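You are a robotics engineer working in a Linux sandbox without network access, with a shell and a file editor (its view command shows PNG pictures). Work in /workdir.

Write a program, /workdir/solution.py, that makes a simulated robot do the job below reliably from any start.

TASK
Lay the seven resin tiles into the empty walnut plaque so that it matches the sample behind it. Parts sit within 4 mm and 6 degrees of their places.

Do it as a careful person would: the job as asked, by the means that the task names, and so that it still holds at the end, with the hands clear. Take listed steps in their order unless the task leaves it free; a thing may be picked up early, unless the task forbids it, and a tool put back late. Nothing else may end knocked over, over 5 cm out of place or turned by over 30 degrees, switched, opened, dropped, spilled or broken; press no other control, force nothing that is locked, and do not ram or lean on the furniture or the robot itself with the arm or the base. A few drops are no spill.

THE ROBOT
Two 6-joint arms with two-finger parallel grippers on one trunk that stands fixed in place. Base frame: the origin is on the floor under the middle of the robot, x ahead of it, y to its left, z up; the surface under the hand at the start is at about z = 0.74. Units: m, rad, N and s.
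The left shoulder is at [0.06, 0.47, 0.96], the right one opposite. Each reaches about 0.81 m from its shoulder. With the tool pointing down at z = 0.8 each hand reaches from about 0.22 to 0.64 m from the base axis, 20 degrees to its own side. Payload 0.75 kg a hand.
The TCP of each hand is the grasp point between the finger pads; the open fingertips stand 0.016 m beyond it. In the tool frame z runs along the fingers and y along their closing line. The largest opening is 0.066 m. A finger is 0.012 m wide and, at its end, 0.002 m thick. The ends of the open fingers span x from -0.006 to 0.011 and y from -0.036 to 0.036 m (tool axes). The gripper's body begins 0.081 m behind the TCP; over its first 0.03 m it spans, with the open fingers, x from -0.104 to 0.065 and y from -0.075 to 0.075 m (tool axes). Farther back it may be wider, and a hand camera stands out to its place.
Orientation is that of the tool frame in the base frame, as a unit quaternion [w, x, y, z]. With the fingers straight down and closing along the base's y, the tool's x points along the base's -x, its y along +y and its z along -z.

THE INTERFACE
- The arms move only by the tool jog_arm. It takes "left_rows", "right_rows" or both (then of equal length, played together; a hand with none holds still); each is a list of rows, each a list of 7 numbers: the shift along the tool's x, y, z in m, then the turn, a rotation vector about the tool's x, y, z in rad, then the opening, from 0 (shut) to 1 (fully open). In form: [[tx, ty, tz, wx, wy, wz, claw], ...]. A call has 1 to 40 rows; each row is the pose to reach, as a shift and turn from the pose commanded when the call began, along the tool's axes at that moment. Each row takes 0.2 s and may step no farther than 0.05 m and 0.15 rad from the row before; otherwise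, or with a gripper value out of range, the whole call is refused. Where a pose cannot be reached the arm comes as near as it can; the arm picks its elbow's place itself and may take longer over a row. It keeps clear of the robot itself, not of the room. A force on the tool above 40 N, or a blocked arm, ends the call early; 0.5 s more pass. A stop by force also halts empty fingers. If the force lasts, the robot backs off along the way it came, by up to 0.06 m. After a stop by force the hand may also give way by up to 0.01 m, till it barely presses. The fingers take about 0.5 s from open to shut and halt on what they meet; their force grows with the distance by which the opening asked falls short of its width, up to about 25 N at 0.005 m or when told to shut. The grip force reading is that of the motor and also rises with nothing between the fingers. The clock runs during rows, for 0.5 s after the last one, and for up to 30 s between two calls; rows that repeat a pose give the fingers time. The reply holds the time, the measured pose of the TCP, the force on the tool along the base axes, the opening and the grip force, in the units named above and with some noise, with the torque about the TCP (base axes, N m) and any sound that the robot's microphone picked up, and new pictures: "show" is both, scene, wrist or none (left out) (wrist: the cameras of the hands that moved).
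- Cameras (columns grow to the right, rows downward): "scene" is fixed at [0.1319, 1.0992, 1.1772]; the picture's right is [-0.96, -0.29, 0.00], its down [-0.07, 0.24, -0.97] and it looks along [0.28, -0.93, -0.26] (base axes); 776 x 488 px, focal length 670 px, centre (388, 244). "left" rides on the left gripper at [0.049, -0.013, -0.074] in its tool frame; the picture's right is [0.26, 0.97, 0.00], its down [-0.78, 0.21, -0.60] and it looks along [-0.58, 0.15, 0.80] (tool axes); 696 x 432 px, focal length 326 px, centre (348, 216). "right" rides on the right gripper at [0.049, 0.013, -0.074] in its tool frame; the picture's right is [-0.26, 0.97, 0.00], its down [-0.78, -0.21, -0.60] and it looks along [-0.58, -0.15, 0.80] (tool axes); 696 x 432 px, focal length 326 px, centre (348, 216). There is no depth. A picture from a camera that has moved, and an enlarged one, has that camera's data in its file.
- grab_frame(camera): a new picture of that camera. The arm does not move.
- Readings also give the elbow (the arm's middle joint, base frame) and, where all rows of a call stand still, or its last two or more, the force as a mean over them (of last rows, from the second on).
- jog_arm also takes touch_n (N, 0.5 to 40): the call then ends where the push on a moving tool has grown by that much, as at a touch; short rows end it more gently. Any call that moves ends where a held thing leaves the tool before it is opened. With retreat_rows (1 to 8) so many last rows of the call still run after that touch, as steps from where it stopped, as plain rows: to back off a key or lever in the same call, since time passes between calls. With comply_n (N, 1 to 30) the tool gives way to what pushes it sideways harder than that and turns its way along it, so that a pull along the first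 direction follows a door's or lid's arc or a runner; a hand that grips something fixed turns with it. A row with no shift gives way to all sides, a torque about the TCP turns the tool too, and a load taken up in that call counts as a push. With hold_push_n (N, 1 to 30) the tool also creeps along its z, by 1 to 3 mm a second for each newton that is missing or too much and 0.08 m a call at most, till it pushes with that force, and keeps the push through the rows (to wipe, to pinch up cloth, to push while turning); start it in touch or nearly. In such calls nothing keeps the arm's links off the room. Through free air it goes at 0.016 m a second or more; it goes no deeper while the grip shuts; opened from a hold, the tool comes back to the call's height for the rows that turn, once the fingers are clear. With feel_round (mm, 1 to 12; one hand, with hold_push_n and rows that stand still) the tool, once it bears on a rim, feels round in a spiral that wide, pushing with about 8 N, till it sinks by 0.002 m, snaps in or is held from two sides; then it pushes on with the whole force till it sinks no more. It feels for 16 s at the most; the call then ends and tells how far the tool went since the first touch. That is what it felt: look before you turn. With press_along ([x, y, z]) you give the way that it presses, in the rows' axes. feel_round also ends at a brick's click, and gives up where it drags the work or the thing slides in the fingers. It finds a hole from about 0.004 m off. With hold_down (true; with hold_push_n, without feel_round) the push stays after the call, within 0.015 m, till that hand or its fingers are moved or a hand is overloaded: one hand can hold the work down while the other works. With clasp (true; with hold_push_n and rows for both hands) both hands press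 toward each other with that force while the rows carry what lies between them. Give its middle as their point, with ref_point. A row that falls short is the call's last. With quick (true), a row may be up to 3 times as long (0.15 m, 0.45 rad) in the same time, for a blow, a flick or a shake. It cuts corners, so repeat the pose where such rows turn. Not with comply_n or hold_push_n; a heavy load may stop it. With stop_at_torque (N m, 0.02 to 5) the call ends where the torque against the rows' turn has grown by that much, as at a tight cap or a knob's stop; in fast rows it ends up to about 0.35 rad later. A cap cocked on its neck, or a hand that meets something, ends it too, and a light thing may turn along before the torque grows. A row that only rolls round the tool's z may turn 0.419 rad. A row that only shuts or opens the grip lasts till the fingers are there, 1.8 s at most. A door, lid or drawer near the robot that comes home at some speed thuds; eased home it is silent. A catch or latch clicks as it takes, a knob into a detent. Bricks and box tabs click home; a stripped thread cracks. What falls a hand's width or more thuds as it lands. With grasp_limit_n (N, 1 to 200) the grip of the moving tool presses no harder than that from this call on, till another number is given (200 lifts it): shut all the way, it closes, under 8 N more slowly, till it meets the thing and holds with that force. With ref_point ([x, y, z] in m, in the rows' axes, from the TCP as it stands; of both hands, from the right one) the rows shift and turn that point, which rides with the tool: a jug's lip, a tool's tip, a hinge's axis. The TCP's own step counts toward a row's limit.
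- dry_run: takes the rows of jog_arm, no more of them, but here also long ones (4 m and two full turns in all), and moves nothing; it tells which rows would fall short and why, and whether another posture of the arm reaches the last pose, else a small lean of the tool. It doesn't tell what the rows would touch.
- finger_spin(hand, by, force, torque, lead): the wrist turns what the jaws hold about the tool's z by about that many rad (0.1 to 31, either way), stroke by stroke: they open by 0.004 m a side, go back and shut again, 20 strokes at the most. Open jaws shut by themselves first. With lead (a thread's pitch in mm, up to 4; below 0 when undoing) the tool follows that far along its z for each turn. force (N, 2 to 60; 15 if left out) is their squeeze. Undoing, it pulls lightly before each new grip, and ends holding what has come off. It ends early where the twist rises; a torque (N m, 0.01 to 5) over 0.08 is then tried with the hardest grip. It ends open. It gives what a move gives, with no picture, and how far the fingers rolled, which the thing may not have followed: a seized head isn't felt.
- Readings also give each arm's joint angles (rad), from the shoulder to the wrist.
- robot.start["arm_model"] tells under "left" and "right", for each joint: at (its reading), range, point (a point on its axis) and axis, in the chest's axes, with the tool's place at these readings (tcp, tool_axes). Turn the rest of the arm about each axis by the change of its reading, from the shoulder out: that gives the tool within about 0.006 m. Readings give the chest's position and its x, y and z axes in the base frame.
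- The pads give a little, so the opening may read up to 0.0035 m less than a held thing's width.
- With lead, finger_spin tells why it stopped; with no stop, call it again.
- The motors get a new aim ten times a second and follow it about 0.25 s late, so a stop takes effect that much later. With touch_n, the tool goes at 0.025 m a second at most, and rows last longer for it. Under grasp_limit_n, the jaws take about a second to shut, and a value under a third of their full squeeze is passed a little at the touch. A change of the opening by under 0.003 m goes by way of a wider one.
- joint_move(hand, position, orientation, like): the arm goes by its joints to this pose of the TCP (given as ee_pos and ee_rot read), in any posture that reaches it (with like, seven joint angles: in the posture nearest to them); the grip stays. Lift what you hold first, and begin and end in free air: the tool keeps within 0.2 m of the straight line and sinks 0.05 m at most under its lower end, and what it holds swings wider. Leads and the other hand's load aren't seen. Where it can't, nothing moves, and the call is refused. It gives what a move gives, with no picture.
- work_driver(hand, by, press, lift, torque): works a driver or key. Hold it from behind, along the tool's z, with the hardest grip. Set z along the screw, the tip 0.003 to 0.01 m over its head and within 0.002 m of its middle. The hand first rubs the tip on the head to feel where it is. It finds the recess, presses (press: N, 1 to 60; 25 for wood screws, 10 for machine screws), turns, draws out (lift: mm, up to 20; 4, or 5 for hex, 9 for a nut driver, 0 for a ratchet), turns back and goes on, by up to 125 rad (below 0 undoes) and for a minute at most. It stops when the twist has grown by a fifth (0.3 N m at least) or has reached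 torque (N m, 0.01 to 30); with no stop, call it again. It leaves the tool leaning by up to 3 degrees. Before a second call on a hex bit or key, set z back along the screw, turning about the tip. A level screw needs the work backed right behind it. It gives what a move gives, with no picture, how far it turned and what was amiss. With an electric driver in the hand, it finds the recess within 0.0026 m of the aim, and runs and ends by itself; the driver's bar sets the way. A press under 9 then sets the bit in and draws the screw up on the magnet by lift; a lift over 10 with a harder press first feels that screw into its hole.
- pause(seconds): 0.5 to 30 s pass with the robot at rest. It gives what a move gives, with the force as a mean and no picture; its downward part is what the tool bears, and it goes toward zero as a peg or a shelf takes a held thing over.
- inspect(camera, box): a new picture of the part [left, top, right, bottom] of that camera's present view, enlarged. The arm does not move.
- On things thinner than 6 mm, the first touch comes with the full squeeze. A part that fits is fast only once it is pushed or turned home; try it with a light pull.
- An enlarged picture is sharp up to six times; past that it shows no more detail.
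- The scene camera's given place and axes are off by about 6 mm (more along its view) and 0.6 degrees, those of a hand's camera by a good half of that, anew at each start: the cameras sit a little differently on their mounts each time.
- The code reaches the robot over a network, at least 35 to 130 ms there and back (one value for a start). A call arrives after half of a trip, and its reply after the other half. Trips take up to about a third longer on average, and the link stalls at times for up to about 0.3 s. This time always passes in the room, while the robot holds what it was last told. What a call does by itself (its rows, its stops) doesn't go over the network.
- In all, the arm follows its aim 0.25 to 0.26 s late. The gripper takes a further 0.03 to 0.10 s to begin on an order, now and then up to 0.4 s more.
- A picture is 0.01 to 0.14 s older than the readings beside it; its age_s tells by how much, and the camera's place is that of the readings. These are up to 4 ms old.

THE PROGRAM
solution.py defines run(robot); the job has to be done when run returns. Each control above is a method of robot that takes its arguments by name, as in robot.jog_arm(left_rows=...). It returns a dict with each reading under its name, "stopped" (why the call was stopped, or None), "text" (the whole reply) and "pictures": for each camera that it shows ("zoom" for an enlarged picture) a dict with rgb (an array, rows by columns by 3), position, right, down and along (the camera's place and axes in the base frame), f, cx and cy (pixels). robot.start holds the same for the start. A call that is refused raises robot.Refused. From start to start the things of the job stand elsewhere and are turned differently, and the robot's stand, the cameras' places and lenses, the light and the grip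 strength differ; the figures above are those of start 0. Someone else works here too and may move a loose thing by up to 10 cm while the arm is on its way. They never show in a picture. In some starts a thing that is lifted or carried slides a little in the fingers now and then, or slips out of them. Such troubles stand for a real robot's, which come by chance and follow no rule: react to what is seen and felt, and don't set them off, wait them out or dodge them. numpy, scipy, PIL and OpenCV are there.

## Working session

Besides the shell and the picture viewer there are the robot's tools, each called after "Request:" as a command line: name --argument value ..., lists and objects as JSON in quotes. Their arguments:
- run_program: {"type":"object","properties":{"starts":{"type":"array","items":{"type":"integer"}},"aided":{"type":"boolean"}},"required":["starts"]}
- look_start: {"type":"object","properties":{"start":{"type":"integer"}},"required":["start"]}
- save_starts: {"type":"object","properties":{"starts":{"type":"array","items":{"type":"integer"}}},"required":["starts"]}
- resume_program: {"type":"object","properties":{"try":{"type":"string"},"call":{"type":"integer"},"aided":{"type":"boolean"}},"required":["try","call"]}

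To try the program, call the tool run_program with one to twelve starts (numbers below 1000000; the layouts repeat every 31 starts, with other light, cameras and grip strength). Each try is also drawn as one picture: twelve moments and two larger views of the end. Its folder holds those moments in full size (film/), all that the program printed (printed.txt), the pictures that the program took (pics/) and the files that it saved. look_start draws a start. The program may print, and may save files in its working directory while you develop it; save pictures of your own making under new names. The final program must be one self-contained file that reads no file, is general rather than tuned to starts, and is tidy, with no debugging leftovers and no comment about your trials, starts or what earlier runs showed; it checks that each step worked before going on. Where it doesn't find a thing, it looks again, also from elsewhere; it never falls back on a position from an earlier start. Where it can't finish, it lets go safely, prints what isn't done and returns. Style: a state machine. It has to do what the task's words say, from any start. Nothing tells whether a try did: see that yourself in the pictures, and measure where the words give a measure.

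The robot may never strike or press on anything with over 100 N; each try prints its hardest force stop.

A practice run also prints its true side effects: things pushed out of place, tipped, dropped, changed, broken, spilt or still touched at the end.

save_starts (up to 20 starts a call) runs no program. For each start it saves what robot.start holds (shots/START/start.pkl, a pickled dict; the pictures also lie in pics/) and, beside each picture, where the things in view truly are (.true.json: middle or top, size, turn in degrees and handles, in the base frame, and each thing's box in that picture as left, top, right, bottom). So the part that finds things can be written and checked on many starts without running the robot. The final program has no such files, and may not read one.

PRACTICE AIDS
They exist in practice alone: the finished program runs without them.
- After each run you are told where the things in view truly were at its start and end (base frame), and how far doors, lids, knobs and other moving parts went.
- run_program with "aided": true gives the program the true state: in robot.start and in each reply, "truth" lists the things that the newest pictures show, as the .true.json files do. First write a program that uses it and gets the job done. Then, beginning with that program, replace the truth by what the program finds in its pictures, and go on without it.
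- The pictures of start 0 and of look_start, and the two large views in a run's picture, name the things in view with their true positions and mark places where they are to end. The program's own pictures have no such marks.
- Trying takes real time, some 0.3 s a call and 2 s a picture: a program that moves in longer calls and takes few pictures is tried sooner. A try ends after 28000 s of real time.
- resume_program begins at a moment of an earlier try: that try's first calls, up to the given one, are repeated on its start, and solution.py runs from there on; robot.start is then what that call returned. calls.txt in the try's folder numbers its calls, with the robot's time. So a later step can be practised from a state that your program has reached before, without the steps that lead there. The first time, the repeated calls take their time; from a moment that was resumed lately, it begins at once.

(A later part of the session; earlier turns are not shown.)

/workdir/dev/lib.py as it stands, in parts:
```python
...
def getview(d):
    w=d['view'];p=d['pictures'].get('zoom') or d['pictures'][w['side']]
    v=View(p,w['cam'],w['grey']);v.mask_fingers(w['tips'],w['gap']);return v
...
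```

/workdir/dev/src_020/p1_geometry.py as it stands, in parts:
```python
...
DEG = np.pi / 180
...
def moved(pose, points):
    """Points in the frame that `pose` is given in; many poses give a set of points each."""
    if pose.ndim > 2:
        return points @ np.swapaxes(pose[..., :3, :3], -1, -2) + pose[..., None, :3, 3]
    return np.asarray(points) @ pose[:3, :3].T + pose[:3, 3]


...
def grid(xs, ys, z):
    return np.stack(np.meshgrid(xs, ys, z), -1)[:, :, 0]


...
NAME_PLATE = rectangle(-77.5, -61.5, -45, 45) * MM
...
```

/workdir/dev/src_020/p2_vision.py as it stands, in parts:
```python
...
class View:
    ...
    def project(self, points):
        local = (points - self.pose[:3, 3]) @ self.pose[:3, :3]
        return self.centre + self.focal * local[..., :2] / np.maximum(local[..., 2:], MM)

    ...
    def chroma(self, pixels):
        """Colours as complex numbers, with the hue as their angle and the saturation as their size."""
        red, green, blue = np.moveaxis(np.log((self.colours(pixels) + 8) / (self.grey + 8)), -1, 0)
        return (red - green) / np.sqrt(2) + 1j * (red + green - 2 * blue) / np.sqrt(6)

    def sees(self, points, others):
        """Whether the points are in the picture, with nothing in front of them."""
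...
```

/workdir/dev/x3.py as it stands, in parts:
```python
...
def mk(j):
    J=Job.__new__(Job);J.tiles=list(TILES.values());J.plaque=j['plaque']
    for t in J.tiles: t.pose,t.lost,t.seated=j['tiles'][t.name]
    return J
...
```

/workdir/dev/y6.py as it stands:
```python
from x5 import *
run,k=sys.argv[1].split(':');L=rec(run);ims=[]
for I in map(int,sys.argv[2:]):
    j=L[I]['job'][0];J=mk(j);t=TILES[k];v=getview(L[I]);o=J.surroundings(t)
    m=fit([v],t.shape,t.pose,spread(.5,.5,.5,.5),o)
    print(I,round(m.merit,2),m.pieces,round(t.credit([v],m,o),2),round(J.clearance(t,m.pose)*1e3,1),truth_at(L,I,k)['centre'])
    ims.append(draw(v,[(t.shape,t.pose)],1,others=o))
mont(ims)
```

```bash
cd /workdir; for s in 8 20 27; do echo == $s; grep -E "plan>.*orange|RIGHT|search>|early|grasp>(w|r)|lift>r|approach>(s|p)" runs/021_start$s/out.txt | cut -c1-130; done; echo; grep -E "RIGHT|search>|early|grasp>(w|r)|lift>r|approach>(s|p)" runs/021_start13/out.txt | cut -c1-130
```

```text
== 8
#27-31 103s search>plan lost []
#54-53 152s plan>approach == orange left stop c7.9 h106 l18 w50.3 room 4.0 seated False
A move ended early: D
#80-80 215s search>plan lost [] orange at 376.8 46.0 757.4 -167.6 62.4 3.0 tilt 178
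A move ended early: D
#137-137 359s search>plan lost [] green at 374.0 -275.8 756.0 -68.8 -165.5 -0.2 tilt 179
#138-137 359s plan>approach == green right RIGHT c16.6 h106 l-42 w49.6 room 4.0 seated False
#139-143 379s grasp>withdraw
#146-145 386s plan>approach == green right RIGHT c18.0 h-168 l-42 w56.4 room 4.0 seated False
#146-147 396s approach>search at 374.1 -275.6 757.0 -68.0 -166.0 -0.4 tilt 179
#148-149 406s search>plan lost [] green at 374.6 -275.0 757.6 -69.1 -165.3 7.2 tilt 175
#150-149 406s plan>approach == green right RIGHT c18.8 h-0 l-42 w56.3 room 4.0 seated False
#150-151 417s approach>plan at 373.9 -275.3 756.9 -68.2 -166.5 -0.7 tilt 180
#152-151 417s plan>approach == green right RIGHT c18.3 h90 l-42 w49.7 room 4.0 seated False
#154-159 444s grasp>withdraw
#162-161 450s plan>approach == green right RIGHT c18.6 h106 l-42 w49.6 room 4.0 seated False
#163-168 473s grasp>withdraw
#171-170 479s plan>approach == green right RIGHT c19.4 h180 l-42 w56.3 room 4.0 seated False
#173-178 504s grasp>withdraw
#181-182 521s search>plan lost [] green at 373.9 -274.4 757.0 -66.6 -164.9 5.4 tilt 176
#183-182 521s plan>approach == green right RIGHT c19.8 h-168 l-42 w56.4 room 4.0 seated False
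#183-184 533s approach>search at 373.9 -274.4 757.0 -66.6 -164.9 5.4 tilt 176
#185-186 542s search>plan lost [] green at 374.1 -275.8 755.8 68.0 165.9 0.1 tilt 179
#187-186 542s plan>approach == green right RIGHT c20.5 h-0 l-42 w56.3 room 4.0 seated False
#200-201 592s search>plan lost [] green at 373.5 -201.8 739.8 -0.0 -0.1 -30.8 tilt 0
A move ended early: D
A move ended early: out of reach
#331-331 902s search>plan lost [] purple at 504.9 -259.5 754.9 -10.0 -12.6 54.0 tilt 15
#349-350 949s approach>plan at 505.2 -266.8 765.5 175.1 -38.0 -3.1 tilt 178
#351-350 949s plan>approach == purple right RIGHT c12.8 h-118 l-42 w42.4 room 1.7 seated False
#354-358 978s grasp>withdraw
#361-360 984s plan>approach == purple right RIGHT c13.6 h12 l-42 w50.8 room 1.7 seated False
#361-362 997s approach>plan at 504.8 -266.2 768.2 -170.8 39.6 -7.6 tilt 173
#363-362 997s plan>approach == purple right RIGHT c14.2 h12 l-42 w50.8 room 1.7 seated False
#374-375 1041s search>plan lost [] purple at 483.3 -400.7 748.0 -0.0 -0.0 89.5 tilt 0
#459-460 1233s search>plan lost [] white at 538.1 -104.5 761.9 0.0 -0.0 0.4 tilt 0
#461-461 1248s search>plan lost [] white at 538.1 -104.5 761.9 0.0 -0.0 0.4 tilt 0
#462-462 1252s search>plan lost [] white at 538.1 -104.5 761.9 0.0 -0.0 0.4 tilt 0
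#463-463 1254s search>plan lost [] white at 538.1 -104.5 761.9 0.0 -0.0 0.4 tilt 0
#464-464 1257s search>plan lost [] white at 538.1 -104.5 761.9 0.0 -0.0 0.4 tilt 0
#465-464 1257s search>plan lost ['orange'] white at 538.1 -104.5 761.9 0.0 -0.0 0.4 tilt 0
== 20
#27-30 96s search>plan lost []
#54-53 151s plan>approach == orange left stop c6.8 h-170 l6 w31.8 room 4.1 seated False
A move ended early: D
#82-83 223s search>inspect lost [] orange at 464.3 -8.2 768.1 4.6 -9.0 -92.2 tilt 9
#88-87 241s plan>approach == orange right FINAL c5.8 h106 l18 w50.3 room 4.1 seated True
#98-102 301s search>plan lost [] orange at 388.0 140.9 761.0 -164.5 71.1 -12.0 tilt 172
A move ended early: stopped in row 8 (left hand): the held thing left the tool; the commanded pose is now the measured one
#154-155 431s search>plan lost [] green at 479.8 202.9 748.0 -0.0 -0.1 48.0 tilt 0
A move ended early: D
A move ended early: out of reach
#236-237 618s search>plan lost [] pink at 419.6 297.8 764.9 71.0 -165.1 2.2 tilt 179
#238-237 618s plan>approach == pink left RIGHT c14.6 h-62 l-42 w45.5 room 2.0 seated False
#250-251 664s search>plan lost [] pink at 488.1 201.4 749.7 0.0 0.7 149.8 tilt 1
#364-365 923s search>plan lost [] white at 533.9 -3.8 761.9 0.0 -0.0 -1.5 tilt 0
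#366-366 944s search>plan lost [] white at 533.9 -3.8 761.9 0.0 -0.0 -1.5 tilt 0
#367-367 965s search>plan lost [] white at 533.9 -3.8 761.9 0.0 -0.0 -1.5 tilt 0
#368-368 987s search>plan lost [] white at 533.9 -3.8 761.9 0.0 -0.0 -1.5 tilt 0
#369-369 1007s search>plan lost [] white at 533.9 -3.8 761.9 0.0 -0.0 -1.5 tilt 0
== 27
#28-31 99s search>plan lost []
#70-69 191s plan>approach == orange left stop c7.2 h-170 l18 w31.8 room 4.1 seated False
A move ended early: D
#97-98 260s search>plan lost [] orange at 371.9 4.2 759.3 -163.4 20.5 -5.9 tilt 164
A move ended early: D
#329-329 793s search>plan lost [] white at 528.7 7.5 761.9 0.0 -0.0 1.9 tilt 0
#330-330 807s search>plan lost [] white at 528.7 7.5 761.9 0.0 -0.0 1.9 tilt 0
#331-331 826s search>inspect lost [] white at 528.7 7.5 761.9 0.0 -0.0 1.9 tilt 0
#336-336 848s search>plan lost [] white at 528.6 7.4 762.0 0.0 -0.0 1.9 tilt 0
#337-337 865s search>plan lost [] white at 528.6 7.4 762.0 0.0 -0.0 1.9 tilt 0
#338-338 885s search>inspect lost [] white at 528.6 7.4 762.0 0.0 -0.0 1.9 tilt 0
#343-347 936s search>plan lost [] white at 528.6 7.4 762.0 0.0 -0.0 1.8 tilt 0

#27-30 96s search>plan lost []
A move ended early: D
#63-63 171s search>plan lost [] blue at 312.3 -28.4 740.6 -0.0 -0.0 -29.5 tilt 0
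A move ended early: D
#116-117 296s search>plan lost [] orange at 320.0 46.3 761.0 110.3 61.7 32.7 tilt 123
#118-117 296s plan>approach == orange right RIGHT c9.7 h0 l0 w16.5 room 4.1 seated False
#133-135 363s search>plan lost [] orange at 313.8 83.2 739.1 -0.1 -0.1 165.6 tilt 0
A move ended early: D
#207-207 534s search>plan lost [] teal at 331.8 -10.2 755.9 -45.8 174.0 1.5 tilt 179
#208-207 534s plan>approach == teal right RIGHT c17.8 h-111 l-42 w57.3 room 2.9 seated False
#208-209 545s approach>search at 331.8 -10.2 755.9 -45.8 174.0 1.5 tilt 179
#210-211 554s search>plan lost [] teal at 334.5 -10.2 755.9 46.4 -173.9 -1.4 tilt 179
#212-211 554s plan>approach == teal right RIGHT c19.9 h-111 l-42 w57.3 room 2.9 seated False
#212-213 564s approach>search at 334.5 -10.2 755.9 46.4 -173.9 -1.4 tilt 179
#214-215 574s search>plan lost [] teal at 334.2 -9.8 755.9 45.9 -173.7 -1.3 tilt 179
#216-215 574s plan>approach == teal right RIGHT c20.2 h-90 l-42 w56.4 room 2.9 seated False
#216-217 586s approach>search at 334.2 -9.8 755.9 45.9 -173.7 -1.3 tilt 179
#218-219 598s search>plan lost [] teal at 332.9 -9.1 756.0 46.2 -172.9 1.6 tilt 179
#220-219 598s plan>approach == teal right RIGHT c22.1 h-90 l-42 w56.4 room 2.9 seated False
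#220-221 611s approach>search at 332.9 -9.1 756.0 46.2 -172.9 1.6 tilt 179
#222-223 625s search>plan lost [] teal at 333.4 -9.7 757.2 44.5 -172.2 5.6 tilt 176
#224-223 625s plan>approach == teal right RIGHT c21.5 h-111 l-42 w57.3 room 2.9 seated False
#226-232 655s grasp>withdraw
#235-236 672s search>plan lost [] teal at 332.4 -11.0 756.9 -45.9 173.2 0.3 tilt 179
#237-236 672s plan>approach == teal right RIGHT c24.2 h-90 l-42 w56.4 room 2.9 seated False
#237-238 683s approach>search at 332.4 -11.0 756.9 -45.9 173.2 0.3 tilt 179
#239-240 694s search>plan lost [] teal at 333.1 -9.6 756.1 46.3 -172.8 1.7 tilt 178
#241-240 694s plan>approach == teal right RIGHT c24.4 h-111 l-42 w57.3 room 2.9 seated False
#241-242 706s approach>search at 333.1 -9.6 756.1 46.3 -172.8 1.7 tilt 178
#243-244 716s search>plan lost [] teal at 333.4 -10.0 757.1 44.4 -172.2 5.5 tilt 176
#245-244 716s plan>approach == teal right RIGHT c25.6 h-111 l-42 w57.3 room 2.9 seated False
#247-253 746s grasp>withdraw
#256-257 767s search>plan lost [] teal at 332.6 -11.1 756.8 -46.0 172.9 0.2 tilt 179
#258-257 767s plan>approach == teal right RIGHT c26.2 h-90 l-42 w56.4 room 2.9 seated False
#258-259 778s approach>search at 332.6 -11.1 756.8 -46.0 172.9 0.2 tilt 179
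#260-261 789s search>plan lost [] teal at 333.2 -9.7 756.3 46.1 -172.8 2.5 tilt 178
#262-261 789s plan>approach == teal right RIGHT c27.8 h-111 l-42 w57.3 room 2.9 seated False
#262-263 801s approach>search at 333.2 -9.7 756.3 46.1 -172.8 2.5 tilt 178
#264-265 810s search>plan lost [] teal at 333.3 -10.2 757.1 44.5 -172.1 5.3 tilt 176
#266-265 810s plan>approach == teal right RIGHT c27.9 h-90 l-42 w56.4 room 2.9 seated False
#266-267 821s approach>search at 333.3 -10.2 757.1 44.5 -172.1 5.3 tilt 176
#268-269 832s search>plan lost [] teal at 333.7 -11.0 757.4 46.5 -170.8 -2.3 tilt 177
#270-269 832s plan>approach == teal right RIGHT c29.6 h-111 l-42 w57.3 room 2.9 seated False
#272-277 859s grasp>withdraw
#280-281 877s search>plan lost [] teal at 334.3 -8.1 756.1 46.8 -172.5 1.6 tilt 178
#282-281 877s plan>approach == teal right RIGHT c30.6 h-90 l-42 w56.4 room 2.9 seated False
#297-298 929s search>plan lost [] teal at 467.1 -337.1 748.1 -0.2 0.1 -176.5 tilt 0
#321-321 988s search>inspect lost [] teal at 531.8 14.5 762.1 0.0 -0.0 4.1 tilt 0
A move ended early: D
#426-429 1237s search>plan lost [] pink at 450.0 170.5 767.1 7.9 179.2 1.7 tilt 179
#430-429 1237s plan>approach == pink left RIGHT c14.5 h-62 l-42 w45.5 room 1.7 seated False
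#444-445 1285s search>plan lost [] pink at 327.7 101.3 739.2 -0.4 -0.1 109.1 tilt 0
#446-448 1299s approach>search at 327.7 101.3 739.2 -0.4 -0.1 109.1 tilt 0
#449-451 1312s search>plan lost [] pink at 327.8 101.4 739.1 -0.1 -0.1 109.4 tilt 0
#452-454 1326s approach>search at 327.8 101.4 739.1 -0.1 -0.1 109.4 tilt 0
#455-458 1341s search>plan lost [] pink at 327.2 101.1 739.0 -0.1 -0.0 109.2 tilt 0
A move ended early: D
#556-557 1577s search>plan lost [] purple at 484.7 -367.7 749.0 -0.0 -0.0 -34.6 tilt 0
#573-575 1624s approach>plan at 481.7 -367.2 765.8 92.8 154.0 -1.7 tilt 179
#576-575 1624s plan>approach == purple right RIGHT c13.8 h62 l-42 w42.4 room 2.1 seated False
#590-591 1676s search>plan lost [] purple at 329.5 -249.9 755.9 -151.3 -94.6 -0.7 tilt 178
#592-591 1676s plan>approach == purple right RIGHT c14.0 h62 l-42 w42.4 room 2.1 seated False
#605-606 1724s search>plan lost [] purple at 461.5 -319.6 748.0 0.0 0.0 14.5 tilt 0
#650-652 1836s approach>plan at 547.6 260.5 749.0 0.1 1.1 43.8 tilt 1
```

```bash
cd /workdir/dev; sed -n '/^#82-83/,/^#98-102/p' ../runs/021_start20/out.txt | cut -c1-170; python y6.py 021_start20:orange 83 85 87 89; python - <<'E'
from x5 import *
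L=rec('021_start20');v=getview(L[83]);J=mk(L[83]['job'][0])
for name,poly,z in (('plate',NAME_PLATE*[1,1],.001),):
    p=moved(J.plaque,grid(np.linspace(-.076,-.063,8),np.linspace(-.04,.04,20),z).reshape(-1,3));c=v.chroma(v.project(p))[v.sees(p,())]
    print(np.percentile(np.angle(c)/DEG,[10,50,90]),np.percentile(abs(c),[10,50,90]))
E
```

```text
#82-83 223s search>inspect lost [] orange at 464.3 -8.2 768.1 4.6 -9.0 -92.2 tilt 9
#84-87 241s inspect>plan bl(-0.7,1.1,-0.1) or(-31.3,60.7,-90.0)
#88-87 241s plan>approach == orange right FINAL c5.8 h106 l18 w50.3 room 4.1 seated True
#88-92 257s approach>inspect at 477.7 -10.8 761.8 0.0 -0.0 -91.1 tilt 0
#93-97 266s inspect>search bl(-0.7,0.8,-0.3)
#98-102 301s search>plan lost [] orange at 388.0 140.9 761.0 -164.5 71.1 -12.0 tilt 172
83 0.63 32 0.63 7.5 [0.386, 0.135, 0.754]
[74.71 75.68 76.86] [0.49 0.57 0.77]Traceback (most recent call last):
  File "/workdir/dev/y6.py", line 4, in <module>
    j=L[I]['job'][0];J=mk(j);t=TILES[k];v=getview(L[I]);o=J.surroundings(t)
      ~~~~^^^^^^^
KeyError: 'job'
```

View /tmp/a.png

```text
The path /tmp/a.png does not exist. Please provide a valid path.
```

```bash
cd /workdir/dev; python y6.py 021_start20:orange 83 87 92 102
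```

```text
83 0.63 32 0.63 7.5 [0.386, 0.135, 0.754]
87 0.35 42 0.34 -4.9 [0.386, 0.135, 0.754]
92 0.21 46 0.19 -4.7 [0.386, 0.135, 0.754]
102 0.75 16 0.74 -0.5 [0.386, 0.135, 0.754]
```

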